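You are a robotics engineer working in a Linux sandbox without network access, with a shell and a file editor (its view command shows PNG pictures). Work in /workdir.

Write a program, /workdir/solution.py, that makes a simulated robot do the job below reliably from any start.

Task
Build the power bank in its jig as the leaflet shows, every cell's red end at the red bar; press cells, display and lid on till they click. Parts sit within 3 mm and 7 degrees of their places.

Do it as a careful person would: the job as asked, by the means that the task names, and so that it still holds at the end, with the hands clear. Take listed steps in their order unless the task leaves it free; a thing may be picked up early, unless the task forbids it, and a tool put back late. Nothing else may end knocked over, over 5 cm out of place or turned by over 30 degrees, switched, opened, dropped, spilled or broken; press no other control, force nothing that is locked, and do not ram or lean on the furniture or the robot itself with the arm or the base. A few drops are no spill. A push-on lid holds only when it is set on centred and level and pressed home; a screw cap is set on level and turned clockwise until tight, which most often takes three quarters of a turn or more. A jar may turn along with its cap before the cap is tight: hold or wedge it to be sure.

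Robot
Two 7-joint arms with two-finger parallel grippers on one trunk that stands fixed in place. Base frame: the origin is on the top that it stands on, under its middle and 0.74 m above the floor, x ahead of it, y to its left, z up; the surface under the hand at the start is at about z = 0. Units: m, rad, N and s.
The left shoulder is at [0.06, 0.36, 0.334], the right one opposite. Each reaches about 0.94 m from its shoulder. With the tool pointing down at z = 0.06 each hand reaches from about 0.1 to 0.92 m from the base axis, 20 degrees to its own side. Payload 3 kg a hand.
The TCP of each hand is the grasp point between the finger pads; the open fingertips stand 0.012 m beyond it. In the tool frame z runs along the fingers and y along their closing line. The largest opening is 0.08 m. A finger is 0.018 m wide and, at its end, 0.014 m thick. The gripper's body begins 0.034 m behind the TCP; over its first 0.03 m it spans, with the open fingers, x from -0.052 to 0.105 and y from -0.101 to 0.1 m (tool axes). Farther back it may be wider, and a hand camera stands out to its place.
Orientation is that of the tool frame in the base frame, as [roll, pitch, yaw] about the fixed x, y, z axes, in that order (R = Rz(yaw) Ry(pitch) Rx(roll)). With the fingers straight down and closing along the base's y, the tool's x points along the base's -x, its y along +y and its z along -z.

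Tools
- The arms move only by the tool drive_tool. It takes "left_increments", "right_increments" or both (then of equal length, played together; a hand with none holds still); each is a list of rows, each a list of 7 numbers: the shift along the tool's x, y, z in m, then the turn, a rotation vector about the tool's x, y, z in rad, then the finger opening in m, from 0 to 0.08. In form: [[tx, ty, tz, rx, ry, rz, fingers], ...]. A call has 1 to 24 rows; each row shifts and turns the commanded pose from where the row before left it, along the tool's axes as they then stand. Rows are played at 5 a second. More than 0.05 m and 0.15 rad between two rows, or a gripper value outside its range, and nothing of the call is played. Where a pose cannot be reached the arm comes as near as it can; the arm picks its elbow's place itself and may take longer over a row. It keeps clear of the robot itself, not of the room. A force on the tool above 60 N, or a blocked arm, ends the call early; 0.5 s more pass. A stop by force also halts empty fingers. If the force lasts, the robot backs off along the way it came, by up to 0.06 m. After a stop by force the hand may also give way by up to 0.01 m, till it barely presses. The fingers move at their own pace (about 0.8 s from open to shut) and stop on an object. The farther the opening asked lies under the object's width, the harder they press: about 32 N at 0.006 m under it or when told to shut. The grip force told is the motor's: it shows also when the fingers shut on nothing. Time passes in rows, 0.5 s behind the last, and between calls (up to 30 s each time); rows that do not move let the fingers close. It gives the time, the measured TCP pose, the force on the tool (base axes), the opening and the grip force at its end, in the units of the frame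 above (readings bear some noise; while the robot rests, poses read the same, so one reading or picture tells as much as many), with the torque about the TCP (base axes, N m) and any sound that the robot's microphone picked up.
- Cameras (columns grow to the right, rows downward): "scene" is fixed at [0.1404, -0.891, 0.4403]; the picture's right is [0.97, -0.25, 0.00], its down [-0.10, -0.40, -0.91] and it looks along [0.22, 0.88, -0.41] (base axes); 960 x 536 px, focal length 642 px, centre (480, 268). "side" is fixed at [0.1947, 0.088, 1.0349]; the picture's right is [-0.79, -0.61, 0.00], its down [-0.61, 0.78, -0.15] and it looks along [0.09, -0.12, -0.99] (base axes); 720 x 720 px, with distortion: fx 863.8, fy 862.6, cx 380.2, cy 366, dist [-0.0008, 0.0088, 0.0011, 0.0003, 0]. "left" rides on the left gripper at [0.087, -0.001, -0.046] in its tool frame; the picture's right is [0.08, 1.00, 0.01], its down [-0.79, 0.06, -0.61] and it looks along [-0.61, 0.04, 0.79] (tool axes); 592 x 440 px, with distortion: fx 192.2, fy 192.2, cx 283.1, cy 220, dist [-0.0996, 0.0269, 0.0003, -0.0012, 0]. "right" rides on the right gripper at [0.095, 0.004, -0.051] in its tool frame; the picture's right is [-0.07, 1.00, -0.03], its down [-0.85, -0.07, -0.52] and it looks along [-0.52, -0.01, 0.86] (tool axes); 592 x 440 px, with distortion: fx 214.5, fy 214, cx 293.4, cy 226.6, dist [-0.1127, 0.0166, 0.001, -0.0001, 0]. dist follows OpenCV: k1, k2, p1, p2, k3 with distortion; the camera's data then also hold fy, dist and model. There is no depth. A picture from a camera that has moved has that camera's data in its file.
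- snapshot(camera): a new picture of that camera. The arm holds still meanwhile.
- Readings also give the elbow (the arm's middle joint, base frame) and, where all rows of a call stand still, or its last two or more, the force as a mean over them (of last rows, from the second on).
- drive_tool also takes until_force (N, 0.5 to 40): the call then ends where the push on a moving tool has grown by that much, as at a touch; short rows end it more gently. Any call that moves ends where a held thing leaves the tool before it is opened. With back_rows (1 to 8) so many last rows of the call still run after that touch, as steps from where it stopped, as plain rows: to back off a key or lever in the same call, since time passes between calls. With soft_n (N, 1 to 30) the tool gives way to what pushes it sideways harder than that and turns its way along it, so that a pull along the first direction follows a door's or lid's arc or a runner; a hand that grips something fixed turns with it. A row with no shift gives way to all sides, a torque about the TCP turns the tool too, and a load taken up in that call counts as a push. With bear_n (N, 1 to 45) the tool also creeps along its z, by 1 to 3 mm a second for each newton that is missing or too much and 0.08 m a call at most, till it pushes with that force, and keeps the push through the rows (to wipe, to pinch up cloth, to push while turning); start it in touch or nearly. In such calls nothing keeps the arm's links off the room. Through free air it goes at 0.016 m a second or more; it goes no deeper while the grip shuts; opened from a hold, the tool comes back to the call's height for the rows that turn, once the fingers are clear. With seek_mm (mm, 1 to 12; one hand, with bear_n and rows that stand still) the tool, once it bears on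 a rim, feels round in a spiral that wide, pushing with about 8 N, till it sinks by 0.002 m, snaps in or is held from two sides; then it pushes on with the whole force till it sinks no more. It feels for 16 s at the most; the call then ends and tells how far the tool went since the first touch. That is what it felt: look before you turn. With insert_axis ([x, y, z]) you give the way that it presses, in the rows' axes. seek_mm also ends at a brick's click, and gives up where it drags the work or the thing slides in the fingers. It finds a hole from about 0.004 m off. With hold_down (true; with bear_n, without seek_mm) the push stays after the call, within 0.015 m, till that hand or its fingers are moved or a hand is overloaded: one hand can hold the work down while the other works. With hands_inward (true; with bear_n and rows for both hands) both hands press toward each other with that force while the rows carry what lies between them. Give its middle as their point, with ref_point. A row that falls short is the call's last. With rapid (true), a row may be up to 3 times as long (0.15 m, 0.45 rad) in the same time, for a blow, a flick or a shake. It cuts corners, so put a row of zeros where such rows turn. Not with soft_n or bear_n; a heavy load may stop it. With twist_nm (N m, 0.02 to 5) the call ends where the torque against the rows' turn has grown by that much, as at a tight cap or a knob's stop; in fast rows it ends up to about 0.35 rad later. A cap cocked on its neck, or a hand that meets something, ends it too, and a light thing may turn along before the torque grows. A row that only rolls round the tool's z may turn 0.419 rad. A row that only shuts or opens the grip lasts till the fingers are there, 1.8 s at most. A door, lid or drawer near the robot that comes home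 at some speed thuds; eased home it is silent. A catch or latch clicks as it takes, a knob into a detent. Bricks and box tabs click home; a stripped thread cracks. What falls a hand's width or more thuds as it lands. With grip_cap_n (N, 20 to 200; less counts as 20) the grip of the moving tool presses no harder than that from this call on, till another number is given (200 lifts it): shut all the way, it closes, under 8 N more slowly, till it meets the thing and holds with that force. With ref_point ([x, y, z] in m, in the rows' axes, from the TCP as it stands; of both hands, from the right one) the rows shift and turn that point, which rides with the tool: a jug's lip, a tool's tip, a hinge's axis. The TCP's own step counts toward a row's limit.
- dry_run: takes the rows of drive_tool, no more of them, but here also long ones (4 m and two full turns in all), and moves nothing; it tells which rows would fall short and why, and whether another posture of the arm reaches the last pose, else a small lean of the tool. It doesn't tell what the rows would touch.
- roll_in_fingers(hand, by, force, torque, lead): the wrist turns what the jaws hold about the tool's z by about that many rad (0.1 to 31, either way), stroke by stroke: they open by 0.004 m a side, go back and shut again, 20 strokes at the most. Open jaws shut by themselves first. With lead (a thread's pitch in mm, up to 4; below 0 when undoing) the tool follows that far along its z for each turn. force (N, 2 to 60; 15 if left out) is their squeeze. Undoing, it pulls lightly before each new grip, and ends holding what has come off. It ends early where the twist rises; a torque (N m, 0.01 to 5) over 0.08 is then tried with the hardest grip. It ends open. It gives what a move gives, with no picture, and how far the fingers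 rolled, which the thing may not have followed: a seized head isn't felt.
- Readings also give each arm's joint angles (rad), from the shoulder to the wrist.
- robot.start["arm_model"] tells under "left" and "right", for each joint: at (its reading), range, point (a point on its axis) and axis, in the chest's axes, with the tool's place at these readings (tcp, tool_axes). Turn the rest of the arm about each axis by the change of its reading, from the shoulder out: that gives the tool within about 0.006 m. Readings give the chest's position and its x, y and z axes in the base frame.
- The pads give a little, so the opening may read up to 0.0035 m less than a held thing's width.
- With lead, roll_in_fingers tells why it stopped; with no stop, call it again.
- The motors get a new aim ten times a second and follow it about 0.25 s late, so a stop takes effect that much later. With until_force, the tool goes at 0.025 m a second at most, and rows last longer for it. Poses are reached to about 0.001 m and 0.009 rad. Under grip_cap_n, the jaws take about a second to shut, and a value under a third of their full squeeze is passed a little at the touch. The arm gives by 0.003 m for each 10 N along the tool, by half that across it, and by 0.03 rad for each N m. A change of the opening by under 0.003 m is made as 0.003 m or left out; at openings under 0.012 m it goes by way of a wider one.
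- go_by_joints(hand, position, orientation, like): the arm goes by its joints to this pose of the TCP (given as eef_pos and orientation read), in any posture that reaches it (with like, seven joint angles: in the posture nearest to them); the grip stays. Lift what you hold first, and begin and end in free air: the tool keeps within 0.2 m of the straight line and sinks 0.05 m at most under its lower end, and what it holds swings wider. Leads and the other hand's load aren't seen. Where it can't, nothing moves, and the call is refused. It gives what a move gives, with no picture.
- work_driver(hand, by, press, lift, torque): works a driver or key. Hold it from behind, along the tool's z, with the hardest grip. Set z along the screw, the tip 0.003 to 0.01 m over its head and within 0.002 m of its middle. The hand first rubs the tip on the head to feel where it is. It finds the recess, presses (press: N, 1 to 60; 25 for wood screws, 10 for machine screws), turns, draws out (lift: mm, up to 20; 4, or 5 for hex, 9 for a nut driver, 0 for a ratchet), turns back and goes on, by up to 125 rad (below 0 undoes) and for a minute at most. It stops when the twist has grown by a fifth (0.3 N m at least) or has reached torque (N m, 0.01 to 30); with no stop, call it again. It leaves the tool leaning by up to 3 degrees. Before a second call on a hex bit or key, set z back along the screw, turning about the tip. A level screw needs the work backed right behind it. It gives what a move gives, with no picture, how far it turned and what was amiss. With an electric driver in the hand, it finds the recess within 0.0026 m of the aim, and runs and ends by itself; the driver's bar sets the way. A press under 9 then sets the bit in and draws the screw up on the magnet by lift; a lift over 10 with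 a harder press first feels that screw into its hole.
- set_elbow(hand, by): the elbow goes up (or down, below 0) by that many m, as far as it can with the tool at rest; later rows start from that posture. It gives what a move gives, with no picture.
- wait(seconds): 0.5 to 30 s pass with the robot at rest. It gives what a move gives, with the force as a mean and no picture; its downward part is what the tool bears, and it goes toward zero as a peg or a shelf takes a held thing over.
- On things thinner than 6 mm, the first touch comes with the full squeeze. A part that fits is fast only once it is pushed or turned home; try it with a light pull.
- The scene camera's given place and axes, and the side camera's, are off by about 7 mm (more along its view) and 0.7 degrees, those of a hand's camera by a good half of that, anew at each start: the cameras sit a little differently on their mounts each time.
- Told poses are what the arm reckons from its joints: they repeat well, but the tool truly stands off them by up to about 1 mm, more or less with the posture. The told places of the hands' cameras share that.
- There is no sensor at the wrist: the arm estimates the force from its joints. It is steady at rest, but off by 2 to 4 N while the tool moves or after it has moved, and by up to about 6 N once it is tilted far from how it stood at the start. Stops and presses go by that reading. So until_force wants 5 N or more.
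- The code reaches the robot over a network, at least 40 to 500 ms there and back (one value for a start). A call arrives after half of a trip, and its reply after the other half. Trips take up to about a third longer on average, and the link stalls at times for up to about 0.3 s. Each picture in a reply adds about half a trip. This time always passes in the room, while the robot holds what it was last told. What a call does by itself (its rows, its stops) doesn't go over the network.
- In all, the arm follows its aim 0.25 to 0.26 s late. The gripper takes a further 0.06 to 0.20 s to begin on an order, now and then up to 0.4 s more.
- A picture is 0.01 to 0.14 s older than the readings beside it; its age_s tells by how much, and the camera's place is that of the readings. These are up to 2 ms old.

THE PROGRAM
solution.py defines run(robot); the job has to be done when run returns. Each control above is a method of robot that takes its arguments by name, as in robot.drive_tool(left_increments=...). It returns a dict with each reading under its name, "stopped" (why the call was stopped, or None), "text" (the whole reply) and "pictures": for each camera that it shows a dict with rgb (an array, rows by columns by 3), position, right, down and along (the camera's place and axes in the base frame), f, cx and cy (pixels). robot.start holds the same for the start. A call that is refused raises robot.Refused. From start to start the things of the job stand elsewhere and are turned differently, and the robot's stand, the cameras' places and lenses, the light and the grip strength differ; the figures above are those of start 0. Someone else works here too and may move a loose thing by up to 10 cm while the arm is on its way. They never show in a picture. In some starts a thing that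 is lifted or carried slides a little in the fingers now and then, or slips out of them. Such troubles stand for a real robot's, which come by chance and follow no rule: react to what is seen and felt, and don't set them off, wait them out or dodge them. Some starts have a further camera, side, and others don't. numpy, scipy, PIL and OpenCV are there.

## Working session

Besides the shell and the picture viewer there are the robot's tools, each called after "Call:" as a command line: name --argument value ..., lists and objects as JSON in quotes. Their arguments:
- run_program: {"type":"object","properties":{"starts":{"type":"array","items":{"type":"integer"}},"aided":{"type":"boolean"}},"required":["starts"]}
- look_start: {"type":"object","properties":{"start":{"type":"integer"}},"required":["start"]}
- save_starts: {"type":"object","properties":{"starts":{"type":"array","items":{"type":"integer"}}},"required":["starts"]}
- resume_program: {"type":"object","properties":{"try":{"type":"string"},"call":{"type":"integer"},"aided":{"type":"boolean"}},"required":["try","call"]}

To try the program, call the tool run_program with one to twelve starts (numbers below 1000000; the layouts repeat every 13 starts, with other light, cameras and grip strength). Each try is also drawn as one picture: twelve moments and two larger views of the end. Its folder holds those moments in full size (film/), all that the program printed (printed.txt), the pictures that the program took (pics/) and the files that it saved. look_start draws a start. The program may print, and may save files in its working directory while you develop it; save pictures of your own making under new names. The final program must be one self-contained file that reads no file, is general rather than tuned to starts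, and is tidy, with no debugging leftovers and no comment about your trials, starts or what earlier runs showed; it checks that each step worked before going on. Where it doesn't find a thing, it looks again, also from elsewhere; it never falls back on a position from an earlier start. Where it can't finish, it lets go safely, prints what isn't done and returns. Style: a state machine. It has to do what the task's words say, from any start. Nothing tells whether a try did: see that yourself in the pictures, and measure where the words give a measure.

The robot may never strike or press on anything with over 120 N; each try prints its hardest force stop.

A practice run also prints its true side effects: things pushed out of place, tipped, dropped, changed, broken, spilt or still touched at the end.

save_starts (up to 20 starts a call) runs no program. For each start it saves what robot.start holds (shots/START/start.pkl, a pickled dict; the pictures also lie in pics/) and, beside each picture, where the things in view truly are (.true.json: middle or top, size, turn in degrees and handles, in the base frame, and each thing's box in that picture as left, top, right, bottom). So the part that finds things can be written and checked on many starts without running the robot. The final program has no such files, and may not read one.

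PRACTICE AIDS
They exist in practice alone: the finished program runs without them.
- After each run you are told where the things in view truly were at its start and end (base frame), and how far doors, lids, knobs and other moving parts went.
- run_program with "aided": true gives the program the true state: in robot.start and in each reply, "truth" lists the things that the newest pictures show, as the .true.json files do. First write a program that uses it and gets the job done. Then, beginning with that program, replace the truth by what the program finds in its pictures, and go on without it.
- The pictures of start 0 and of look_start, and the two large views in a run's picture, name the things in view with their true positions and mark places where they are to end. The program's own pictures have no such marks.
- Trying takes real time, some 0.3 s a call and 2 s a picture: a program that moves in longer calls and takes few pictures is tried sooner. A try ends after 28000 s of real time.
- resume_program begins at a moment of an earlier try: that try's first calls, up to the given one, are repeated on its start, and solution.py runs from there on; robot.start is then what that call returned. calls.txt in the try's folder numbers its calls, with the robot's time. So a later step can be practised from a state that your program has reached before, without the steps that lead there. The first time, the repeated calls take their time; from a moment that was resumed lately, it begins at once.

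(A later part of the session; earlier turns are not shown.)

```bash
cd /workdir && cat src/e_arm.py && cat src/b_shapes.py
```

```text
# ------------------------------------------------------------------------------------------ the arms

DOWN = pose(turn=np.pi * Y)     # fingers down, camera toward the robot
TIP = 12.0                      # from the TCP to the fingertips
WIDEST = 80.0
WRIST_MIDDLE, WRIST_RANGE = 0.785, 2.86
TOUCH = 6.0                     # N


def tool_pose(at, yaw=0.0, pitch=0.0):
    return pose(at, yaw * Z) @ DOWN @ pose(turn=pitch * Y)


def backed(tool, by):
    return tool @ pose(-by * Z)


class Setback(Exception):
    """Something didn't go as planned; the step is taken up again from a fresh look."""


class Arm:
    def __init__(self, robot, name):
        start = robot.start
        chest = pose(1000 * np.array(start["chest position"]))
        chest[:3, :3] = np.array(start["chest axes"]).T
        self.robot, self.name, self.rig = robot, name, Rig(start["arm_model"][name], chest)
        self.clicked = False
        self.read(start)
        self.aim, self.opening = self.told, min(self.gap, WIDEST)
        self.shoulder = self.rig.joint_lines(self.joints)[1][1]
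        self.side = np.sign(self.shoulder[1])
        self.looks = 0
        self.view(start["pictures"][name])

    def read(self, reply):
        def reading(key):
            return np.array(reply[f"{self.name}_{key}"], float)

        self.told = pose(1000 * reading("eef_pos"), Rotation.from_euler("xyz", reading("orientation")).as_rotvec())
        self.joints, self.force, self.gap = reading("joint angles"), reading("wrist_force"), 1000 * reading("finger_gap")
        self.stopped, self.text = reply.get("stopped"), reply.get("text", "")
        self.clicked |= any(sound in str(reply.get("heard")) for sound in ("snap", "click"))

    @property
    def pose(self):
        return self.rig.true_pose(self.told, self.joints)

    def view(self, picture):
        """The camera's place is told more finely than the tool's, so the offset between the two is averaged."""
        view = View(picture, self.rig, self.joints, self.gap)
        self.looks += 1
        self.rig.camera = nudged(self.rig.camera, difference(inverse(self.told) @ view.told, self.rig.camera) / self.looks)
        return view

    def look(self):
        return self.view(self.robot.snapshot(camera=self.name)["pictures"][self.name])

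    def eye_at(self, place, yaw, pitch, distance=0):
        """The tool pose from which the camera faces a place at this distance."""
        camera = tool_pose((0, 0, 0), yaw, pitch) @ self.rig.camera
        return tool_pose(place - carry(camera, distance * Z), yaw, pitch)

    def easy_yaw(self, at):
        """The yaw at which the wrist is in the middle of its range."""
        return heading(at - self.shoulder) - self.side * WRIST_MIDDLE

    def coordinates(self, tool):
        """A tool pose as place, lean and the yaw to which the wrist has to be wound."""
        lean = turn_between(-Z, tool[:3, 2])
        easy = self.easy_yaw(tool[:3, 3])
        return np.r_[tool[:3, 3], lean, easy + wrapped(heading(-(pose(turn=-lean) @ tool)[:3, 0]) - easy)]

    def strain(self, tool):
        """How awkward a pose is for the arm; over 1 it is out of the question."""
        wound = abs(self.coordinates(tool)[6] - self.easy_yaw(tool[:3, 3])) / (WRIST_RANGE - 0.25)
        stretch = abs(np.linalg.norm((backed(tool, 210)[:3, 3] - self.shoulder)[:2]) - 490) / 310
        return max(wound, stretch, (50 - self.side * tool[1, 3]) / 320) ** 3

    def between(self, start, stops, stride, turn=0.14):
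        """Poses that lead from start through the stops, at most stride and turn apart."""
        poses = []
        for a, b in itertools.pairwise(map(self.coordinates, [start, *stops])):
            way = b - a
            count = max(np.linalg.norm(way[:3]) / stride, (np.linalg.norm(way[3:6]) + abs(way[6])) / turn, 1)
            for at in np.linspace(a, b, int(np.ceil(count)) + 1)[1:]:
                poses.append(pose(at[:3], at[3:6]) @ tool_pose((0, 0, 0), at[6]))
        return poses

    def rows(self, poses):
        """The rows that lead through the poses, rounded as the robot rounds them, and where they end."""
        rows, aim = [], self.aim
        for target in poses:
            row = np.r_[difference(inverse(aim) @ target, np.eye(4)), self.opening]
            rows.append((row / (1000, 1000, 1000, 1, 1, 1, 1000)).round(4).tolist())
            aim = aim @ pose(1000 * np.array(rows[-1][:3]), rows[-1][3:6])
        return {f"{self.name}_increments": rows}, aim

    def reaches(self, *stops):
        poses = self.between(self.aim, stops, 900, 2.0)
        return not any("fall short" in key for key in self.robot.dry_run(**self.rows(poses[:24])[0]))

    def feel(self, *stops, stride=45, opening=None, rest=0, **options):
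        """Drives through the stops and rests for so many rows. Returns why it was stopped, if it was."""
        if opening is not None:
            self.opening = float(np.clip(opening, 0, WIDEST))
        poses = self.between(self.aim, stops, stride)
        poses += [stops[-1] if stops else self.aim] * rest
        for first in range(0, len(poses), 24):
            rows, self.aim = self.rows(poses[first:first + 24])
            self.read(self.robot.drive_tool(**rows, **options))
            if "on the row's line" in self.text:
                way = unit(poses[-1][:3, 3] - poses[0][:3, 3])
                self.aim = pose(way * dot(way, difference(self.pose, self.aim)[:3])) @ self.aim
            elif self.stopped or "bear_n" in options:
                self.aim = self.pose
            if self.stopped:
                break
        return self.stopped

    def drive(self, *stops, **options):
        if self.feel(*stops, **options):
            raise Setback(f"the {self.name} arm was stopped: {self.stopped}")

    def home_in(self, target, points, tolerance, tries=4):
        """Comes down on a pose till these points of the tool are within tolerance of their places, seen from above.

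        The arm leaves out tiny steps, so each try starts with a hop.
        """
        for attempt in range(tries):
            self.drive(nudged(target, np.array([0, 0, 5, 0, 0, 0.025])), raised(target, 2.5), target, rest=1)
            off = np.linalg.norm((carry(self.pose, points) - carry(target, points))[:, :2], axis=1).max()
            self.aim = nudged(self.aim, difference(self.pose, target) * (1 if off > 0.8 else 0.5))
            if off < tolerance:
                return
        if off > 2:
            raise Setback(f"the {self.name} arm doesn't get to its place")


# ------------------------------------------------------------------------------- the parts' shapes
# Sizes of the kit at scale 1. The true scale is measured along with the cameras.

LEAFLET = (212.0, 306.0, np.radians(60))    # half width, length up the sheet, slope; not scaled
JIG_PLATE = (113.5, 54.4, 8.0)              # half length, half width, height
JIG_SCREW = (107.75, 48.8, 3.25)            # x, y, radius
JIG_END_STOP = (94.2, 100.2, 18.5, 44.4)    # x from, to, y from, to
JIG_SIDE_STOP = (74.5, 94.2, 38.5, 44.4)
JIG_STOP_HEIGHT = 6.6
JIG_MARK = -103.8                           # x of the yellow triangle
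SHELL = (93.4, 37.8, 12.0, 1.8, 2.0)        # half length, half width, height, wall, floor
SHELL_SIGN = (23.85, 4.0, 1.0)              # y, half length and half width of the + and - strokes
LEDGE = (48.7, 83.5, 1.0, 21.8, 8.5)        # both x, half width, half length, height
PITCH = 22.1                                # from cell to cell
BAYS_X = -24.05                             # the middle of the six bays
RIB = (1.5, 32.3, 13.0)                     # half width, half length, height
BAR = (66.9, 1.15, 17.0)
BOARD = (19.8, 25.8, 1.6)
SOCKET = (5.4, 19.3, -17.0, -1.1, 6.5, 8.2) # x from, to, both y, half width, top
LAMP_AT = (10.4, 16.4)
DISPLAY_AT = (-11.05, 7.9)
SWITCH_AT = (-11.05, -16.0)
SWITCH = (4.0, 4.6, 10.0)                   # half width, top, top of the stem
BOARD_HOLE = (1.3, 3.95, -21.5, 1.95)       # x, both y, radius
DIODE = (2.6, 1.8)                          # radius, top
RING = (8.6, 7.7, 4.6)                      # outer and inner radius, top
FRAME = (8.5, 14.5, 1.0, 4.1)               # half width, half length, wall, top
PLATE = (1.15, 29.1, 20.1)
CELL = (9.1, 32.4, 22.5, 30.9)              # radius, half length, both edges of the red band
STRAP = (55.4, 8.85, 2.4)
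STRAP_HOLE = (44.2, 2.03)
BUTTON = (5.4, 13.4, 0.5)                   # radius, height, bevel
REFLECTOR = (7.4, 10.0, 6.6)                # radius, height, radius of its bright top
DISPLAY = (6.92, 12.87, 10.0, 5.68, 11.5)   # half width, half length, height, the same of the screen
LID = (93.4, 37.8, 13.3)
HANDLE = (-45.1, 42.5, 6.8, 21.0, 28.4)     # x from, to, half width, z from, to
LID_WINDOW = (55.55, 7.85, 6.4, 11.85)
LID_LENS = (77.0, 16.3, 7.1)
LID_HOLE = (55.5, -16.0, 6.3)

WHITE, BLACK, RED, BLUE, GREEN, YELLOW, WOOD, TOP = range(8)
ROUND = ((0.26, 0.96), (0.7, 0.7), (0.96, 0.26))    # three rectangles that fill a circle


class Shape:
    """Boxes that fill a part, and points on the edges by which it is seen.

    An edge point has the normal of its face, the way out of the face and the face's colour.
    A rim point shows only where the edge is part of the outline.
    A mark is a point that has, or has not, a colour that tells which way round the part is.
    """

    def __init__(self, spacing, glints=False):
        self.spacing = spacing
        self.glints = glints    # how large a glinting part looks depends on the light
        self.edges, self.flanks, self.marks, self.solids = [], [], [], []

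    def solid(self, a, b):
        self.solids.append((np.minimum(a, b), np.maximum(a, b)))

    def post(self, radius, height):
        for wide, long in ROUND:
            self.solid((-wide * radius, -long * radius, 0), (wide * radius, long * radius, height))

    def spread(self, a, b):
        a, b = np.array(a, float), np.array(b, float)
        count = max(1, round(np.linalg.norm(b - a) / self.spacing))
        return a + np.outer((np.arange(count) + 0.7) / (count + 0.4), b - a)

    def line(self, a, b, normal, out, colour, rim=False):
        self.edges += [np.r_[p, normal, out, colour, rim] for p in self.spread(a, b)]

    def patch(self, a, b, colour, normal=Z, rim=False):
        middle, half = np.add(a, b) / 2, np.abs(np.subtract(b, a)) / 2
        for out in (X, -X, Y, -Y, Z, -Z):
            if out @ normal == 0:
                along = np.cross(normal, out) * half
                self.line(middle + out * half - along, middle + out * half + along, normal, out, colour, rim)

    def box(self, a, b, colour):
        self.solid(a, b)
        middle, half = np.add(a, b) / 2, np.abs(np.subtract(b, a)) / 2
        for normal in (X, -X, Y, -Y, Z, -Z):
            centre, span = middle + normal * half, half * (normal == 0)
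            self.patch(centre - span, centre + span, colour, normal, rim=True)

    def spokes(self, radius, axis):
        turns = np.linspace(0, 2 * np.pi, max(12, 4 * round(1.6 * radius / self.spacing)), endpoint=False)
        return np.outer(np.cos(turns), X) + np.outer(np.sin(turns), np.cross(axis, X))

    def disc(self, centre, radius, colour, normal=Z, rim=False, hole=False):
        for spoke in self.spokes(radius, normal):
            self.edges.append(np.r_[centre + radius * spoke, normal, -spoke if hole else spoke, colour, rim])

    def girdle(self, centre, radius, out, colour, rim=False):
        for spoke in self.spokes(radius, out):
            self.edges.append(np.r_[centre + radius * spoke, spoke, out, colour, rim])

    def flank(self, a, b, radius, colour):
        self.flanks += [np.r_[p, unit(np.subtract(b, a)), radius, colour] for p in self.spread(a, b)]

    def mark(self, a, b, normal, colour, has=1):
        self.marks += [np.r_[p, normal, colour, has] for p in self.spread(a, b)]

    def done(self):
        self.marks = np.array(self.marks).reshape(-1, 8)
        self.edges = np.array(self.edges).reshape(-1, 11)
        self.flanks = np.array(self.flanks).reshape(-1, 8)
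        self.solids = np.array(self.solids, float)
        self.low, self.high = self.solids[:, 0].min(0), self.solids[:, 1].max(0)
        return self

    def seen_from(self, eye):
        """Points, tangents, ways out and colours of the edges that face an eye."""
        point, normal, out = self.edges[:, :3], self.edges[:, 3:6], self.edges[:, 6:9]
        colour, rim = self.edges[:, 9], self.edges[:, 10] > 0
        sight = unit(eye - point)
        shows = np.where(rim, (dot(normal, sight) > 0) & (dot(out, sight) <= 0), dot(normal, sight) > 0.3)
        found = [(point[shows], np.cross(normal, out)[shows], (out + normal * rim[:, None])[shows], colour[shows])]
        centre, axis, radius = self.flanks[:, :3], self.flanks[:, 3:6], self.flanks[:, 6:7]
        toward = eye - centre - dot(eye - centre, axis)[:, None] * axis
        lean = np.minimum(radius / np.linalg.norm(toward, axis=1, keepdims=True), 1)
        for side in (1, -1):
            spoke = unit(toward) * lean + side * np.cross(axis, unit(toward)) * np.sqrt(1 - lean ** 2)
            found.append((centre + radius * spoke, axis, spoke, self.flanks[:, 7]))
        point, tangent, out, colour = (np.concatenate(part) for part in zip(*found))
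        return point, tangent, out, colour.astype(int)


def leaflet_shape():
    """The origin is the middle of the sheet's lower edge, and y runs up the sheet."""
    s = Shape(8.0)
    x, y, _ = LEAFLET
    s.solid((-x, 0, -4), (x, y, 0))
    s.solid((-0.6 * x, 0, -150), (0.6 * x, y, 0))
    s.patch((-x, 0, 0), (x, y, 0), WHITE)
    return s.done()


def trunk_shape():
    """The post between the arms, in base axes."""
    s = Shape(0)
    s.post(60, 80)
    s.solid((-110, -30, 80), (102, 30, 128))
    s.solid((-200, -25, 128), (45, 25, 300))
    return s.done()


def foot_shape():
    s = Shape(0)
    s.post(72, 300)
    return s.done()


def beyond_shape():
    """Whatever stands beyond the end of the bench."""
    s = Shape(0)
    s.solid((0, -900, 0), (900, 400, 300))
    return s.done()


def jig_shape():
    """The origin is the middle of the plate's top."""
    s = Shape(4.0)
    x, y, height = JIG_PLATE
    s.solid((-x, -y, -height), (x, y, 0))
    for sx, sy in itertools.product((1, -1), repeat=2):
        s.disc(np.array([sx * JIG_SCREW[0], sy * JIG_SCREW[1], 0.3]), JIG_SCREW[2], WHITE)
        top, flip = JIG_STOP_HEIGHT, np.array([sx, sy, 1])
        x0, x1, y0, y1 = JIG_END_STOP
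        s.solid(flip * (x0, y0, 0), flip * (x1, y1, top))
        s.line(flip * (x1, y0, top), flip * (x1, y1, top), Z, sx * X, BLACK, rim=True)
        s.line(flip * (x1, y0, 0), flip * (x1, y1, 0), sx * X, -Z, BLACK, rim=True)
        s.line(flip * (x0, y0, 0), flip * (x0, JIG_SIDE_STOP[2], 0), -sx * X, -Z, BLACK, rim=True)
        x0, x1, y0, y1 = JIG_SIDE_STOP
        s.solid(flip * (x0, y0, 0), flip * (x1, y1, top))
        s.line(flip * (x0, y1, top), flip * (x1, y1, top), Z, sy * Y, BLACK, rim=True)
        s.line(flip * (x0, y1, 0), flip * (x1, y1, 0), sy * Y, -Z, BLACK, rim=True)
        s.line(flip * (x0, y0, 0), flip * (x1, y0, 0), -sy * Y, -Z, BLACK, rim=True)
    for side in (1, -1):
        s.line((-x, side * y, 0), (x, side * y, 0), Z, side * Y, RED, rim=True)
        s.mark(side * JIG_MARK * X, side * JIG_MARK * X, Z, YELLOW, has=side)
    return s.done()


def bay_x(index):
    return BAYS_X + (index - 2.5) * PITCH


def shell_shape():
    s = Shape(3.0)
    x, y, height, wall, floor = SHELL
    s.solid((-x, -y, 0), (x, y, floor))
    s.solid((-x, -y, 0), (wall - x, y, height))
    s.line((-x, -y, height), (-x, y, height), Z, -X, WHITE)
    for side in (1, -1):
        s.solid((-x, side * (y - wall), 0), (x, side * y, height))
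        s.solid((x - 7, side * 25, 0), (x, side * y, height + 1))
        s.line((-x, side * y, height), (x, side * y, height), Z, side * Y, WHITE)
        s.line((x, side * 25, height), (x, side * y, height), Z, X, WHITE)
    for rib in range(7):
        s.solid((bay_x(rib - 0.5) - RIB[0], -RIB[1], 0), (bay_x(rib - 0.5) + RIB[0], RIB[1], RIB[2]))
    for rib in (1, 5):
        s.solid((bay_x(rib - 0.5) - 1.5, -1.5, 0), (bay_x(rib - 0.5) + 1.5, 1.5, 22.7))
    for ledge in LEDGE[:2]:
        s.solid((ledge - LEDGE[2], -LEDGE[3], 0), (ledge + LEDGE[2], LEDGE[3], LEDGE[4]))
    at, long, short = SHELL_SIGN
    for bay in map(bay_x, range(6)):
        s.patch((bay - long, -at - short, floor), (bay + long, -at + short, floor), BLACK)
        for arm, across in ((X, Y), (-X, Y), (Y, X), (-Y, X)):
            middle = np.array([bay, at, floor])
            s.line(middle + long * arm, middle + long * arm, Z, arm, RED)
            for out in (across, -across):
                s.line(middle + 0.65 * long * arm + short * out, middle + 0.65 * long * arm + short * out, Z, out, RED)
    return s.done()


def bar_shape(colour, back):
    """The contacts are on the face opposite to back."""
    s = Shape(3.0)
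    x, y, height = BAR
    s.solid((-x, -y, 0), (x, y, height))
    s.patch((-x, back * y, 0), (x, back * y, height), colour, back * Y, rim=True)
    s.line((-x, back * y, height), (x, back * y, height), Z, back * Y, colour, rim=True)
    s.line((-x, -back * y, height), (x, -back * y, height), Z, -back * Y, colour, rim=True)
    for side in (1, -1):
        s.mark((-40, side * y, height / 2), (40, side * y, height / 2), side * Y, colour, has=side * back)
    s.spacing = 0.8
    for end in (1, -1):
        s.line((end * x, -0.6 * y, height), (end * x, 0.6 * y, height), Z, end * X, colour, rim=True)
        s.patch((end * x, -y, 0), (end * x, y, height), colour, end * X, rim=True)
    return s.done()


def board_shape():
    s = Shape(2.0)
    x, y, top = BOARD
    s.box((-x, -y, 0), (x, y, top), BLUE)
    for at in SOCKET[2:4]:
        s.solid((SOCKET[0], at - SOCKET[4], top), (SOCKET[1], at + SOCKET[4], SOCKET[5]))
        s.patch((SOCKET[0], at - SOCKET[4], SOCKET[5]), (SOCKET[1], at + SOCKET[4], SOCKET[5]), WHITE, rim=True)
    for at in BOARD_HOLE[1:3]:
        s.disc(np.array([BOARD_HOLE[0], at, top]), BOARD_HOLE[3], BLUE, rim=True, hole=True)
    s.disc(np.r_[LAMP_AT, DIODE[1]], DIODE[0], YELLOW)
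    low, high = np.subtract(SWITCH_AT, SWITCH[0]), np.add(SWITCH_AT, SWITCH[0])
    s.solid(np.r_[low, top], np.r_[high, SWITCH[1]])
    s.solid(np.r_[low + 2, top], np.r_[high - 2, SWITCH[2]])
    s.patch(np.r_[low, SWITCH[1]], np.r_[high, SWITCH[1]], WHITE, rim=True)
    return s.done()


def plate_shape():
    s = Shape(2.0)
    s.box((-PLATE[0], -PLATE[1], 0), PLATE, BLACK)
    for face, end in itertools.product((1, -1), repeat=2):
        s.mark((face * PLATE[0], 9 * end, 10), (face * PLATE[0], 23 * end, 10), face * X, BLACK, has=end)
    return s.done()


def cell_shape():
    """The origin is the cell's middle."""
    s = Shape(2.0)
    radius, end, band, band_end = CELL
    for wide, high in ROUND:
        s.solid((-wide * radius, -end, -high * radius), (wide * radius, end, high * radius))
    s.flank((2 - end) * Y, (band - 1) * Y, radius, GREEN)
    s.flank((band + 1) * Y, (end - 2) * Y, radius, RED)
    s.girdle(band * Y, radius, -Y, RED)
    s.girdle(band_end * Y, radius, Y, RED)
    s.girdle(-end * Y, radius - 0.3, -Y, GREEN, rim=True)
    return s.done()


def strap_shape():
    s = Shape(2.5)
    s.box((-STRAP[0], -STRAP[1], 0), STRAP, RED)
    for side in (1, -1):
        s.disc(np.array([side * STRAP_HOLE[0], 0, STRAP[2]]), STRAP_HOLE[1], RED, hole=True)
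    return s.done()


def button_shape():
    s = Shape(1.2)
    radius, height, bevel = BUTTON
    s.post(radius, height)
    s.flank(0.5 * Z, (height - 0.5) * Z, radius, RED)
    for centre, out, rim in (((height - bevel / 2) * Z, Z, radius - bevel / 2), (0 * Z, -Z, radius)):
        s.disc(centre, rim, RED, out, rim=True)
        s.girdle(centre, rim, out, RED, rim=True)
    return s.done()


def reflector_shape():
    s = Shape(1.0, glints=True)
    radius, height, lens = REFLECTOR
    s.post(radius, height)
    s.disc(height * Z, lens, WHITE)
    return s.done()


def display_shape():
    s = Shape(1.2, glints=True)
    x, y, height, screen_x, screen_y = DISPLAY
    s.solid((-x, -y, 0), (x, y, height))
    s.patch((-screen_x, -screen_y, height), (screen_x, screen_y, height), BLACK)
    return s.done()


def lid_shape():
    s = Shape(3.0)
    x, y, top = LID
    s.box((-x, -y, 0), (x, y, top), BLUE)
    s.solid((HANDLE[0], -HANDLE[2], top), (HANDLE[1], HANDLE[2], HANDLE[4]))
    s.patch((HANDLE[0], -HANDLE[2], HANDLE[4]), (HANDLE[1], HANDLE[2], HANDLE[4]), BLACK, rim=True)
    s.spacing = 1.5
    middle, half = np.array(LID_WINDOW[:2]), np.array(LID_WINDOW[2:])
    s.patch(np.r_[middle - half, top], np.r_[middle + half, top], BLACK)
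    s.disc(np.r_[LID_LENS[:2], top], LID_LENS[2], WHITE)
    s.disc(np.r_[LID_HOLE[:2], top], LID_HOLE[2], BLUE, rim=True, hole=True)
    return s.done()


SHAPES = {"leaflet": leaflet_shape(), "trunk": trunk_shape(), "foot": foot_shape(), "beyond": beyond_shape(),
          "jig": jig_shape(), "shell": shell_shape(), "red bar": bar_shape(RED, 1), "black bar": bar_shape(BLACK, -1),
          "board": board_shape(), "port plate": plate_shape(), "cell": cell_shape(), "strap": strap_shape(),
          "button": button_shape(), "reflector": reflector_shape(), "display": display_shape(), "lid": lid_shape()}
```

```bash
cd /workdir && cat src/a_head.py src/d_find.py && cat dev/hook.py dev/ed.py dev/lab.py
```

```text
"""Builds the power bank in its jig with two arms and their hand cameras.

Lengths are in mm and angles in rad, except where the robot is spoken to. A pose is a 4 x 4 matrix.
A part's own axes are those of the finished power bank: x from the cells toward the board,
y toward the red bar, z up.
"""
import itertools
from collections import namedtuple

import cv2
import numpy as np
from scipy.spatial.transform import Rotation

X, Y, Z = np.eye(3)


# ---------------------------------------------------------------------------------------- geometry

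def pose(at=(0, 0, 0), turn=(0, 0, 0)):
    T = np.eye(4)
    T[:3, :3] = Rotation.from_rotvec(np.array(turn, float)).as_matrix()
    T[:3, 3] = at
    return T


def inverse(T):
    return np.linalg.inv(T)


def carry(T, points):
    return np.asarray(points) @ T[:3, :3].T + T[:3, 3]


def nudged(T, step):
    """T shifted by step[:3] and turned about its own origin by step[3:], both in base axes."""
    out = pose(turn=step[3:]) @ T
    out[:3, 3] = T[:3, 3] + step[:3]
    return out


def difference(T, origin):
    """The step that nudges origin into T."""
    turn = Rotation.from_matrix(T[:3, :3] @ origin[:3, :3].T).as_rotvec()
    return np.r_[T[:3, 3] - origin[:3, 3], turn]


def raised(T, by):
    return pose(by * Z) @ T


def unit(v):
    return v / np.maximum(np.linalg.norm(v, axis=-1, keepdims=True), 1e-12)


def dot(a, b):
    return (a * b).sum(-1)


def wrapped(angle):
    return (angle + np.pi) % (2 * np.pi) - np.pi


def heading(v):
    return np.arctan2(v[1], v[0])


def angle_between(a, b):
    return np.arccos(np.clip(dot(unit(a), unit(b)), -1, 1))


def turn_between(a, b):
    return unit(np.cross(a, b)) * angle_between(a, b)


# ---------------------------------------------------------------------------------- finding things

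PLAN_LOW, PLAN_HIGH, GRAIN = np.float32([-60, -700]), np.float32([760, 700]), 1.6
SURE = 0.45     # the agreement at which a thing counts as seen


def ramp(value, start, end):
    return np.clip((value - start) / (end - start), 0, 1)


def colour_maps(rgb):
    """How well each pixel passes for each colour, from 0 to 1. TOP is the bench top's colour."""
    hue, strength, light = cv2.split(cv2.cvtColor(np.maximum(rgb, 0).astype(np.float32), cv2.COLOR_RGB2HSV))

    def hued(start, end, soft):
        return ramp(np.abs((hue - (start + end) / 2 + 180) % 360 - 180), (end - start) / 2 + soft, (end - start) / 2)

    return {WHITE: ramp(strength, 0.32, 0.2) * ramp(light, 65, 100),
            BLACK: ramp(light, 115, 30),
            RED: hued(-15, 26, 8) * ramp(strength, 0.4, 0.55) * ramp(light, 40, 60),
            BLUE: hued(198, 235, 10) * ramp(strength, 0.3, 0.45),
            YELLOW: hued(35, 58, 6) * ramp(strength, 0.45, 0.65),
            WOOD: hued(12, 50, 10) * ramp(strength, 0.15, 0.25) * ramp(strength, 0.6, 0.5),
            TOP: hued(115, 185, 10) * ramp(strength, 0.12, 0.22) * ramp(light, 30, 50)}


class Plan:
    """The bench from straight above, put together from pictures, as a map for each colour."""

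    def __init__(self, views, level):
        self.views = views
        x, y = np.meshgrid(*(np.arange(low, high, GRAIN) for low, high in zip(PLAN_LOW, PLAN_HIGH)), indexing="ij")
        self.places = np.dstack([x, y, np.full_like(x, level)])
        total, weight = np.zeros_like(self.places), np.zeros_like(x)
        for view in views:
            reach = 1.6 * (view.eye[2] - level)
            low, high = self.index(view.eye[:2] - reach), self.index(view.eye[:2] + reach)
            part = np.s_[low[0]:high[0] + 1, low[1]:high[1] + 1]
            places = self.places[part]
            pixels, seen = view.project(places)
            steep = (seen & ~view.covered(places)) * unit(view.eye - places)[..., 2] ** 16
            total[part] += view.colours(pixels) * steep[..., None]
            weight[part] += steep
        self.rgb = total / np.maximum(weight, 1e-30)[..., None]
        self.maps = colour_maps(self.rgb)
        light, blue_share = self.rgb.max(-1), self.rgb[..., 2] / (self.rgb[..., 1] + 1)
        usual = np.median(np.r_[blue_share[self.maps[TOP] > 0.9], np.full(3000, 0.85)])
        self.maps[GREEN] = self.maps[TOP] * ramp(blue_share, usual - 0.03, usual - 0.11)
        around = cv2.morphologyEx(light, cv2.MORPH_CLOSE, np.ones((15, 15)))
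        self.maps[BLACK] = ramp(light / (around + 1), 0.85, 0.6) * (weight > 0)

    def index(self, at):
        cell = np.rint((at - PLAN_LOW) / GRAIN).astype(np.int32)
        return tuple(np.clip(cell[..., k], 0, self.places.shape[k] - 1) for k in range(2))

    def matches(self, pattern, scale, yaws, least=0.35):
        """Places and turns, best first, where the maps look like a pattern."""
        colour, _, points = pattern[0]
        size = np.abs(points).max(0)
        stride = 3 if size.max() > 80 else 2 if size.max() > 20 else 1
        near = cv2.blur(self.maps[colour], (2 * int(size.min() / GRAIN) + 1,) * 2)[::stride, ::stride] > 0.2
        spots = self.places[::stride, ::stride][near]
        scores = np.zeros((len(yaws), len(spots)))
        for (row, yaw), (colour, weight, points) in itertools.product(enumerate(yaws), pattern):
            at = np.float32(spots[:, None, :2]) + np.float32(scale * points @ pose(turn=yaw * Z)[:2, :2].T)
            scores[row] += weight * self.maps[colour][self.index(at)].mean(-1)
        best = scores.max(0)
        while len(best) and best.max() > least:
            i = best.argmax()
            yield spots[i], yaws[scores[:, i].argmax()], best[i]
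            best[np.linalg.norm(spots - spots[i], axis=1) < max(10, 0.4 * size.max())] = -1

    def erase(self, corners, colours=range(TOP)):
        outline = cv2.convexHull(np.rint((corners[:, :2] - PLAN_LOW) / GRAIN).astype(np.int32)[:, ::-1].copy())
        for colour in colours:
            cv2.fillConvexPoly(self.maps[colour], outline, 0)


def area(x, y, at=(0, 0)):
    """Points that fill a rectangle of these half sizes."""
    spans = [np.linspace(-half, half, int(np.clip(half / 2 + 1.6, 1, 9))) for half in (x, y)]
    return np.array(list(itertools.product(*spans))) + at


def border(x, y, beyond=0):
    """Points along the sides of a rectangle of these half sizes, or so far beyond them."""
    return np.array([point for side in (1, -1) for s in np.linspace(-0.9, 0.9, 5)
                     for point in ((side * (x + beyond), s * y), (s * x, side * (y + beyond)))])


def circle(radius):
    turns = np.arange(12) * np.pi / 6
    return radius * np.c_[np.cos(turns), np.sin(turns)]


def patch_of(colour, x, y, inset):
    inner = max(x - inset, 0), max(y - inset, 0)
    return [(colour, 1, border(*inner)), (colour, -1, border(*inner, 2 * inset))]


def turns(stop, step):
    return np.radians(np.arange(0, stop, step))


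# What each thing looks like in a plan, as (colour, weight, points), and the turns that are tried.
PATTERNS = {
    "leaflet": ([(WHITE, 0.6, area(195, 0, (0, 7))), (WHITE, -0.6, area(195, 0, (0, -9)))]
                + [(WHITE, weight, area(0, 15, (side * x, 30))) for side in (1, -1)
                   for weight, x in ((0.2, 203), (-0.2, 240))], turns(80, 2) - np.radians(130)),
    "jig": (patch_of(WOOD, *JIG_PLATE[:2], 6)
            + [(BLACK, 0.25, area(4, 1, (x, y))) for x in (-86, 86) for y in (-41.5, 41.5)], turns(180, 3)),
    "lid": (patch_of(BLUE, *LID[:2], 6) + [(BLUE, -0.4, area(30, 0))], turns(180, 4)),
    "shell": (patch_of(WHITE, *SHELL[:2], 5), turns(180, 4)),
    "board": ([(BLUE, 0.7, area(8, 20, (-9, 2))), (WHITE, 0.3, area(3, 10, (12, -9))), (BLUE, -1, border(25, 31))],
              turns(360, 8)),
    "strap": (patch_of(RED, *STRAP[:2], 4), turns(180, 4)),
    "cell": ([(GREEN, 0.5, area(4, 22, (0, -6))), (RED, 0.5, area(4, 1, (0, 27))), (GREEN, -0.4, border(13, 37))],
             turns(360, 6)),
    "red bar": (patch_of(RED, *BAR[:2], 5), turns(180, 2)),
    "black bar": (patch_of(BLACK, *BAR[:2], 5), turns(180, 2)),
    "port plate": (patch_of(BLACK, *PLATE[:2], 5), turns(180, 4)),
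    "display": ([(BLACK, 0.3, area(3, 8)), (WHITE, -0.5, area(3, 8)), (WHITE, 0.7, border(6.6, 12.5)),
                 (WHITE, -0.7, border(6.6, 12.5, 5))], turns(180, 9)),
    "reflector": ([(WHITE, 1, circle(4)), (WHITE, -1, circle(11)), (BLUE, -0.3, circle(11))], turns(1, 1)),
    "button": ([(RED, 1, circle(2.5)), (RED, -1, circle(9)), (WHITE, -0.3, circle(9))], turns(1, 1)),
}
TWO_WAYS = ("jig", "lid", "shell", "red bar", "black bar", "port plate")    # a plan doesn't tell their ends apart
HALF_TURN = pose(turn=np.pi * Z)


def likeness(thing, views, others=()):
    """From -1 to 1: how well the colours at the thing's marks bear out which way round it is."""
    marks, votes = thing.shape.marks, []
    points = thing.place(marks[:, :3])
    for view in views if len(marks) else ():
        pixels, shows = view.project(points)
        shows &= (dot(marks[:, 3:6], unit(thing.local(view.eye) - marks[:, :3])) > 0.3) & ~view.behind_gripper(points)
        for other in others:
            shows &= other is thing or ~other.hides(points, view.eye, 0.3)
        maps = colour_maps(view.colours(pixels[None]))
        votes += [marks[i, 7] * (2 * maps[marks[i, 6]][0, i] - 1) for i in np.flatnonzero(shows)]
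    return sum(votes) / (len(votes) + 1)


def nearest_views(views, at, count=8):
    showing = [view for view in views if view.project(at)[1] and not view.behind_gripper(at[None])[0]]
    return sorted(showing, key=lambda view: np.linalg.norm(view.eye - at))[:count]


def levelled(thing):
    """The thing's pose without a turn that doesn't show or a tilt that is too slight to be real."""
    axes = thing.pose[:3, :3]
    if thing.kind == "cell":
        across = unit(np.cross(axes[:, 1], Z))
        axes = np.c_[across, axes[:, 1], np.cross(across, axes[:, 1])]
    up = axes[2].copy()
    size, top = thing.shape.high - thing.shape.low, np.abs(up).argmax()
    up[np.abs(up) * np.hypot(size, size[top]) < 3.6] = 0
    axes = pose(turn=turn_between(axes @ up, Z))[:3, :3] @ axes
    return pose(thing.middle, Rotation.from_matrix(axes).as_rotvec()) @ pose(-thing.scale * thing.local(thing.middle))


def best_fit(guesses, views, others=(), tilt=0.1):
    """Fits rough guesses of one thing to the pictures. Returns the best one and its agreement."""
    rated = []
    for thing in guesses:
        near = nearest_views(views, thing.middle)
        if near:
            reaches = (8, 5, 3, 1.5, 1.5) if thing.radius > 90 else (3, 2, 1.5, 1.5)
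            if thing.radius <= 90:
                slide(thing, near[:6], lattice((6, 4), (6, 4), (6, 3), (0, 0), (0, 0), (0, 0)), others)
            fit(thing, near, stiffness((6, 6, 6), (tilt, tilt, 0.1)), others=others, reaches=reaches)
            share = agreement(thing, near, others)[0]
            rated.append((share + 0.5 * likeness(thing, views, others), share, thing))
    _, share, thing = max(rated, key=lambda entry: entry[0], default=(0, 0, guesses[0]))
    return thing, share


def sightings(kind, plan, scales, level, others=(), tries=6):
    """The things of a kind that the plan suggests, each with its agreement, best first."""
    pattern, yaws = PATTERNS[kind]
    found = []
    for at, yaw, score in itertools.islice(plan.matches(pattern, np.mean(scales), yaws), tries):
        ways = (np.eye(4), HALF_TURN) if kind in TWO_WAYS else (np.eye(4),)
        guesses = [Thing(kind, pose((*at[:2], level - SHAPES[kind].low[2]), yaw * Z) @ way, scale)
                   for scale in scales for way in ways]
        thing, share = best_fit(guesses, plan.views, others, tilt=0.005 if kind == "jig" else 0.15)
        found.append((share + score, thing, share))
    apart = []
    for _, thing, share in sorted(found, key=lambda entry: -entry[0]):
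        if all(np.linalg.norm(thing.middle - other.middle) > 12 for other, _ in apart):
            apart.append((thing, share))
    return apart


# ======================================================================= DEV ONLY
import time, pickle, os, copy, traceback
np.set_printoptions(precision=2, suppress=True, linewidth=220)
_LOG=None; _T0=time.time()
_print=print
def log(*a): _print(*a,file=_LOG,flush=True)
def print(*a):
    if not a[0].startswith('Setback'): _print(' '.join(a)[:40])
def show(T): return np.r_[T[:3,3],Rotation.from_matrix(T[:3,:3]).as_euler('xyz',degrees=True)]
def dshow(a,b):
    d=difference(inverse(b)@a,np.eye(4)); return np.r_[d[:3],np.degrees(d[3:])]
class Proxy:
    def __init__(s,r): s.r=r; s.start=r.start; s.Refused=r.Refused; s.n=0; s.truth=None; s.t={}
    def __getattr__(s,name):
        def call(**k):
            t=time.time(); s.n+=1; r=getattr(s.r,name)(**k); s.t[name]=s.t.get(name,0)+time.time()-t
            if r.get('truth'): s.truth=r['truth']
            if name=='drive_tool':
                extra=[l for l in r['text'].split('\n') if not l.startswith(('left_','right_','chest','clock','left joints','right joints'))]
                extra=[l for l in extra if 'as much as was asked' not in l and not l.startswith('stops so far')]
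                if extra: log(f'    [{s.n}]',' / '.join(extra)[:400])
            if name=='dry_run':
                bad=[f'{k}: {v}' for k,v in r.items() if 'fall short' in k]
                if bad and s.t.setdefault('bad',0)<60: s.t['bad']+=1; log(f'    [{s.n}] dry',bad[0][:200])
            return r
        return call
def _wrap(cls,name,after):
    f=getattr(cls,name)
    def g(self,*a,**k): return after(f,self,*a,**k)
    g.__name__=name; setattr(cls,name,g)
def _thing(t): return (t.kind,t.pose.copy(),t.scale)
def _look(f,arm):
    r=arm.robot.snapshot(camera=arm.name); p=r['pictures'][arm.name]; v=arm.view(p); v.n=arm.robot.n; j=_JOB
    q={k:x for k,x in p.items() if k!='rgb'}; q['png']=cv2.imencode('.png',p['rgb'])[1]
    pickle.dump(dict(pic=q,hand=arm.name,q=arm.joints,gap=arm.gap,n=v.n,state=_STATE,kind=j.part.kind if j.part else None,step=len(STEPS)-len(j.steps),hold=j.hold,truth=r.get('truth'),
        rig=(arm.rig.error,arm.rig.camera,arm.rig.balance),things=[_thing(t) for t in j.bench.parts],part=j.part and _thing(j.part)),_VIEWS); _VIEWS.flush()
    if j.hold is not None and r.get('truth'):
        t=j.part.at(v.tool@j.hold); c=[x for x in r['truth'] if KIND.get(x['name'])==t.kind]
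        if c:
            x=min(c,key=lambda x:np.linalg.norm(1000*np.array(x['centre'])-t.middle)); d=1000*np.array(x['centre'])-t.middle
            if np.abs(d).max()>1.3 or (x['tilt']>1 and t.kind!='cell'): log(f'    [{v.n}] TRUTH off',d@v.tool[:3,:3],'tilt',x['tilt'])
    return v
KIND={'power bank shell':'shell','red contact bar':'red bar','black contact bar':'black bar','power bank board':'board','port plate':'port plate','cell strap':'strap','lamp reflector':'reflector','power button':'button','round cell':'cell','charge display':'display','power bank lid':'lid'}
_wrap(Arm,'look',_look)
def _feel(f,arm,*stops,**k):
    r=f(arm,*stops,**k)
    if 'until_force' in k or 'bear_n' in k or (_STATE=='press' and k.get('stride',9)<2):
        log(f'    [{arm.robot.n}] {"seek" if "bear_n" in k else "feel"}',difference(arm.pose,raised(_JOB.seated_tool,_JOB.move.drop) if _STATE=='insert' else stops[-1])[:3],f'z {arm.pose[2,3]:.2f} F',arm.force,f'gap {arm.gap:.2f}')
    return r
_wrap(Arm,'feel',_feel)
def _home(f,arm,T,*a,**k):
    n=arm.robot.n; f(arm,T,*a,**k); log('    home',arm.robot.n-n,difference(arm.pose,T)*(1,1,1,1e3,1e3,1e3))
_wrap(Arm,'home_in',_home)
def _sight(f,j,part,views,*a,**k):
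    p=part.pose; r=f(j,part,views,*a,**k); log('    sight',[v.n for v in views],dshow(part.pose,p),np.array([agreement(part,[v],j.bench.parts)[0] for v in views]),f'foot {part.corners()[:,2].min()-j.bench.level:.2f}'); return r
_wrap(Job,'sight',_sight)
def _refit(f,j,views,*a,**k):
    B=[t for t in j.bench.built if t.kind in('shell','board')]; P=[t.pose for t in B]; r=f(j,views,*a,**k)
    if B: log('    base',[v.n for v in views],*[x for t,p in zip(B,P) for x in (dshow(t.pose,p)[[0,1,5]],round(agreement(t,views,j.bench.parts)[0],2))])
_wrap(Job,'refit_assembly',_refit)
def _save(job):
    b=job.bench
    pickle.dump(dict(level=b.level,scale=b.scale,jig=_thing(b.jig),fixtures=[_thing(t) for t in b.fixtures],loose=[_thing(t) for t in b.loose],built=[_thing(t) for t in b.built],left=len(job.steps),arm=job.arms.index(job.arm),
        arms=[({k:v for k,v in vars(a).items() if k not in('robot','rig')},vars(a.rig)) for a in job.arms],n=job.robot.n),open(f'state{job.robot.n}.pkl','wb'))
def _load(robot,path):
    d=pickle.load(open(path,'rb')); arms=iter(d['arms']); init=Arm.__init__
    def fake(a,robot,name):
        av,rv=next(arms); vars(a).update(av); a.robot=robot; a.rig=Rig(None,None); vars(a.rig).update(rv)
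    Arm.__init__=fake; job=Job(robot); Arm.__init__=init; b=job.bench
    b.level,b.scale,b.jig=d['level'],d['scale'],Thing(*d['jig'])
    for k in('fixtures','loose','built'): setattr(b,k,[Thing(*t) for t in d[k]])
    job.steps=STEPS[len(STEPS)-d['left']:]; job.arm=job.arms[d['arm']]; robot.n=d['n']
    return job
def run(robot):
    global _LOG,_VIEWS,_JOB,_STATE
    _LOG=open('log.txt','w'); _VIEWS=open('views.pkl','wb'); robot=Proxy(robot)
    job=_JOB=Job(robot) if not RESUME else _load(robot,RESUME)
    pickle.dump({a.name:(a.rig.model,a.rig.chest) for a in job.arms},open('rigs.pkl','wb'))
    def state(f,j):
        global _STATE
        _STATE=f.__name__
        if _STATE=='next_step' and j.bench.jig:
            _save(j); log(f'== step {len(STEPS)-len(j.steps)} {j.steps[0].kind if j.steps else ""} call {robot.n} t {time.time()-_T0:.0f}')
            if len(STEPS)-len(j.steps)>=UNTIL: return None
        h=j.hold; seat=j.seat if _STATE=='check' else None; base=j.base if _STATE=='check' else None
        try: r=f(j)
        except (Setback,robot.Refused) as e: log(f'  !! {_STATE} [{robot.n}]',e); raise
        if _STATE=='survey':
            log(f'  scale {j.bench.scale:.4f} level {j.bench.level:.2f}','missing',[k for k in KIT if j.bench.missing(k)],[(t.kind,t.pose[:2,3].round()) for t in j.bench.fixtures[3:]],show(j.bench.jig.pose))
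        elif _STATE=='approach' and j.move: log('  approach',j.arm.name,f'grip {j.move.grip.width:.0f} at {j.move.grip.at[0]:.0f} cost {j.move.cost:.1f} drop {j.move.drop:.1f}',j.move.pick[:3,3].round(),j.arm.coordinates(j.move.pick)[[3,4,6]],j.arm.coordinates(j.move.place)[[3,4,6]])
        elif _STATE=='grasp' and j.hold is not None: log('  grasp',f'gap-width {j.arm.gap-j.part.scale*j.move.grip.width:.2f} hold',show(DOWN@j.hold))
        elif h is not None and j.hold is not None and h is not j.hold: log(' ',_STATE,'hold change',difference(j.hold,h)*(1,1,1,57.3,57.3,57.3))
        elif _STATE not in('next_step','insert','press','check','start'): log(' ',_STATE,'->',r and r.__name__)
        return r
    names=[n for n in list(vars(Job))]; names=names[names.index('start'):]
    for n in names:
        if not n.startswith('_'): _wrap(Job,n,state)
    if RESUME: job.start=job.next_step
    try: job.run()
    except Exception: log(traceback.format_exc()); raise
    finally: log('END left',len(job.steps),'calls',robot.n,f't {time.time()-_T0:.0f}',{k:round(v) for k,v in robot.t.items()})
import re
def sub(f,a,b):
    f='/workdir/'+f; s=open(f).read(); assert s.count(a)==1,(f,a,s.count(a)); open(f,'w').write(s.replace(a,b))
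def between(f,a,b,new):
    """replace from marker a up to (not including) marker b"""
    f='/workdir/'+f; s=open(f).read(); assert s.count(a)==1,(f,a,s.count(a)); i=s.index(a); j=s.index(b,i+1) if b else len(s); open(f,'w').write(s[:i]+new+s[j:])
A,B,C,D,E,F,G='src/a_head.py src/b_shapes.py src/c_vision.py src/d_find.py src/e_arm.py src/f_bench.py src/g_job.py'.split(); H='dev/hook.py'
import glob, pickle, sys, time, os
from vlib import sheet, up, load
for _f in sorted(glob.glob('/workdir/src/*.py')): exec(compile(open(_f).read(),_f,'exec'))
np.set_printoptions(precision=2, suppress=True, linewidth=200)
def mkviews(S,model):
    rigs={h:Rig(model[h],pose((0,0,334))) for h in ('left','right')}
    V=[]
    for s in S:
        v=View(s,rigs[s['hand']],s['q'],1000*s['gap']); v.rig.camera=inverse(pose(1000*np.array(s['p']),Rotation.from_euler('xyz',s['rpy']).as_rotvec()))@v.told; v.correct(); v.tag=s['tag']; v.truth=s.get('truth'); V.append(v)
    return V,rigs
def overlay(t,v,others=(),n=400,reach=2,pad=8):
    e=Edges(t,v,reach,others)
    if not e.count: return np.zeros((n,n,3),np.uint8)
    uv=v.project(t.place(e.point))[0]; c=(uv.min(0)+uv.max(0))/2; r=np.ptp(uv,axis=0).max()/2+pad; k=n/(2*r)
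    im=cv2.warpAffine(v.raw,np.array([[k,0,n/2-k*c[0]],[0,k,n/2-k*c[1]]]),(n,n),flags=cv2.INTER_CUBIC)
    im=np.clip(im*(230/max(np.percentile(im,99.5),1)),0,255).astype(np.uint8)
    for p,ok in zip(uv,e.agree()): cv2.circle(im,tuple(np.round(16*((p-c)*k+n/2)).astype(int)),20,(0,255,255) if ok else (255,0,255),-1,cv2.LINE_AA,4)
    return im
def show(T): return np.r_[T[:3,3],Rotation.from_matrix(T[:3,:3]).as_euler('xyz',degrees=True)]
def flat(x,y,z,yaw): return pose((x,y,z),(0,0,np.radians(yaw)))
KIND={'power bank shell':'shell','red contact bar':'red bar','black contact bar':'black bar','power bank board':'board','port plate':'port plate','cell strap':'strap','lamp reflector':'reflector','power button':'button','round cell':'cell','charge display':'display','power bank lid':'lid'}
def truth_things(truth):
    sc=[t for t in truth if t['name'] in('power bank shell','power bank lid')][0]['size'][0]*1000/186.8; out=[]
    for t in truth:
        if t['name'] in KIND:
            th=Thing(KIND[t['name']],flat(*(1000*np.array(t['centre'])),t['yaw']),sc); th.pose[:3,3]-=th.middle-th.pose[:3,3]; th.tilt=t['tilt']; out.append(th)
    return out
def surveyed(run):
    S=load(run); V,rigs=mkviews(S,S[0]['arm_model'])
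    for r in rigs.values(): balance_colours(r,V)
    f=f'/workdir/runs/{run}/cal.pkl'
    if not os.path.exists(f):
        P=calibrate_by_landmarks(V,list(rigs.values())); pickle.dump((P,[r.error for r in rigs.values()]),open(f,'wb'))
    P,E=pickle.load(open(f,'rb'))
    for r,e in zip(rigs.values(),E): r.error=e
    for v in V: v.correct()
    return V,rigs,P,truth_things(max((v.truth for v in V),key=lambda tr:sum(t['name'] in KIND for t in tr)))
LAY=[0,1,2,3,5,6,7,8,9,10,11,12]
def runviews(run):
    """views of a dev run, keyed by call number; rigs hold the last calibration"""
    d=glob.glob(f'/workdir/runs/{run}*')[0]; R=pickle.load(open(d+'/rigs.pkl','rb')); rigs={h:Rig(*R[h]) for h in R}; S=[]
    with open(d+'/views.pkl','rb') as f:
        while True:
            try: S.append(pickle.load(f))
            except Exception: break
    for s in S: r=rigs[s['hand']]; r.error,r.camera,r.balance=s['rig']
    class L(dict):
        def __missing__(self,n):
            s=self.S[n]; p=dict(s['pic']); p['rgb']=cv2.imdecode(p['png'],1); v=self[n]=View(p,rigs[s['hand']],s['q'],s['gap']); v.s=s; v.n=n
            v.things=[Thing(*t) for t in s['things']]; v.part=s['part'] and next((t for t in v.things if t.kind==s['part'][0] and np.allclose(t.pose,s['part'][1])),Thing(*s['part']))
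            return v
    V=L(); V.S={s['n']:s for s in S}
    return V,rigs
class FakeRobot:
    def __init__(s,k): s.start=pickle.load(open(f'/workdir/shots/{k}/start.pkl','rb'))
def offline_bench(k):
    arms=[Arm(FakeRobot(k),n) for n in('right','left')]; b=Bench(arms); f=f'/workdir/runs/005_start{k}/bench.pkl'
    if not os.path.exists(f):
        V,rigs,P,T=surveyed(f'005_start{k}'); plan=Plan(V,6); b.find_fixtures(plan); b.find_jig(plan); calibrate_by_edges([b.jig],V,list(rigs.values())); b.measure(); b.find_parts(plan)
        t=lambda t:(t.kind,t.pose,t.scale); pickle.dump((t(b.jig),[t(x) for x in b.fixtures],[t(x) for x in b.loose]),open(f,'wb'))
    j,F,L=pickle.load(open(f,'rb')); b.jig=Thing(*j); b.measure(); b.fixtures=[Thing(*x) for x in F]; b.loose=[Thing(*x) for x in L]
    for x in b.loose: x.pose=levelled(x)
    return b,arms
```

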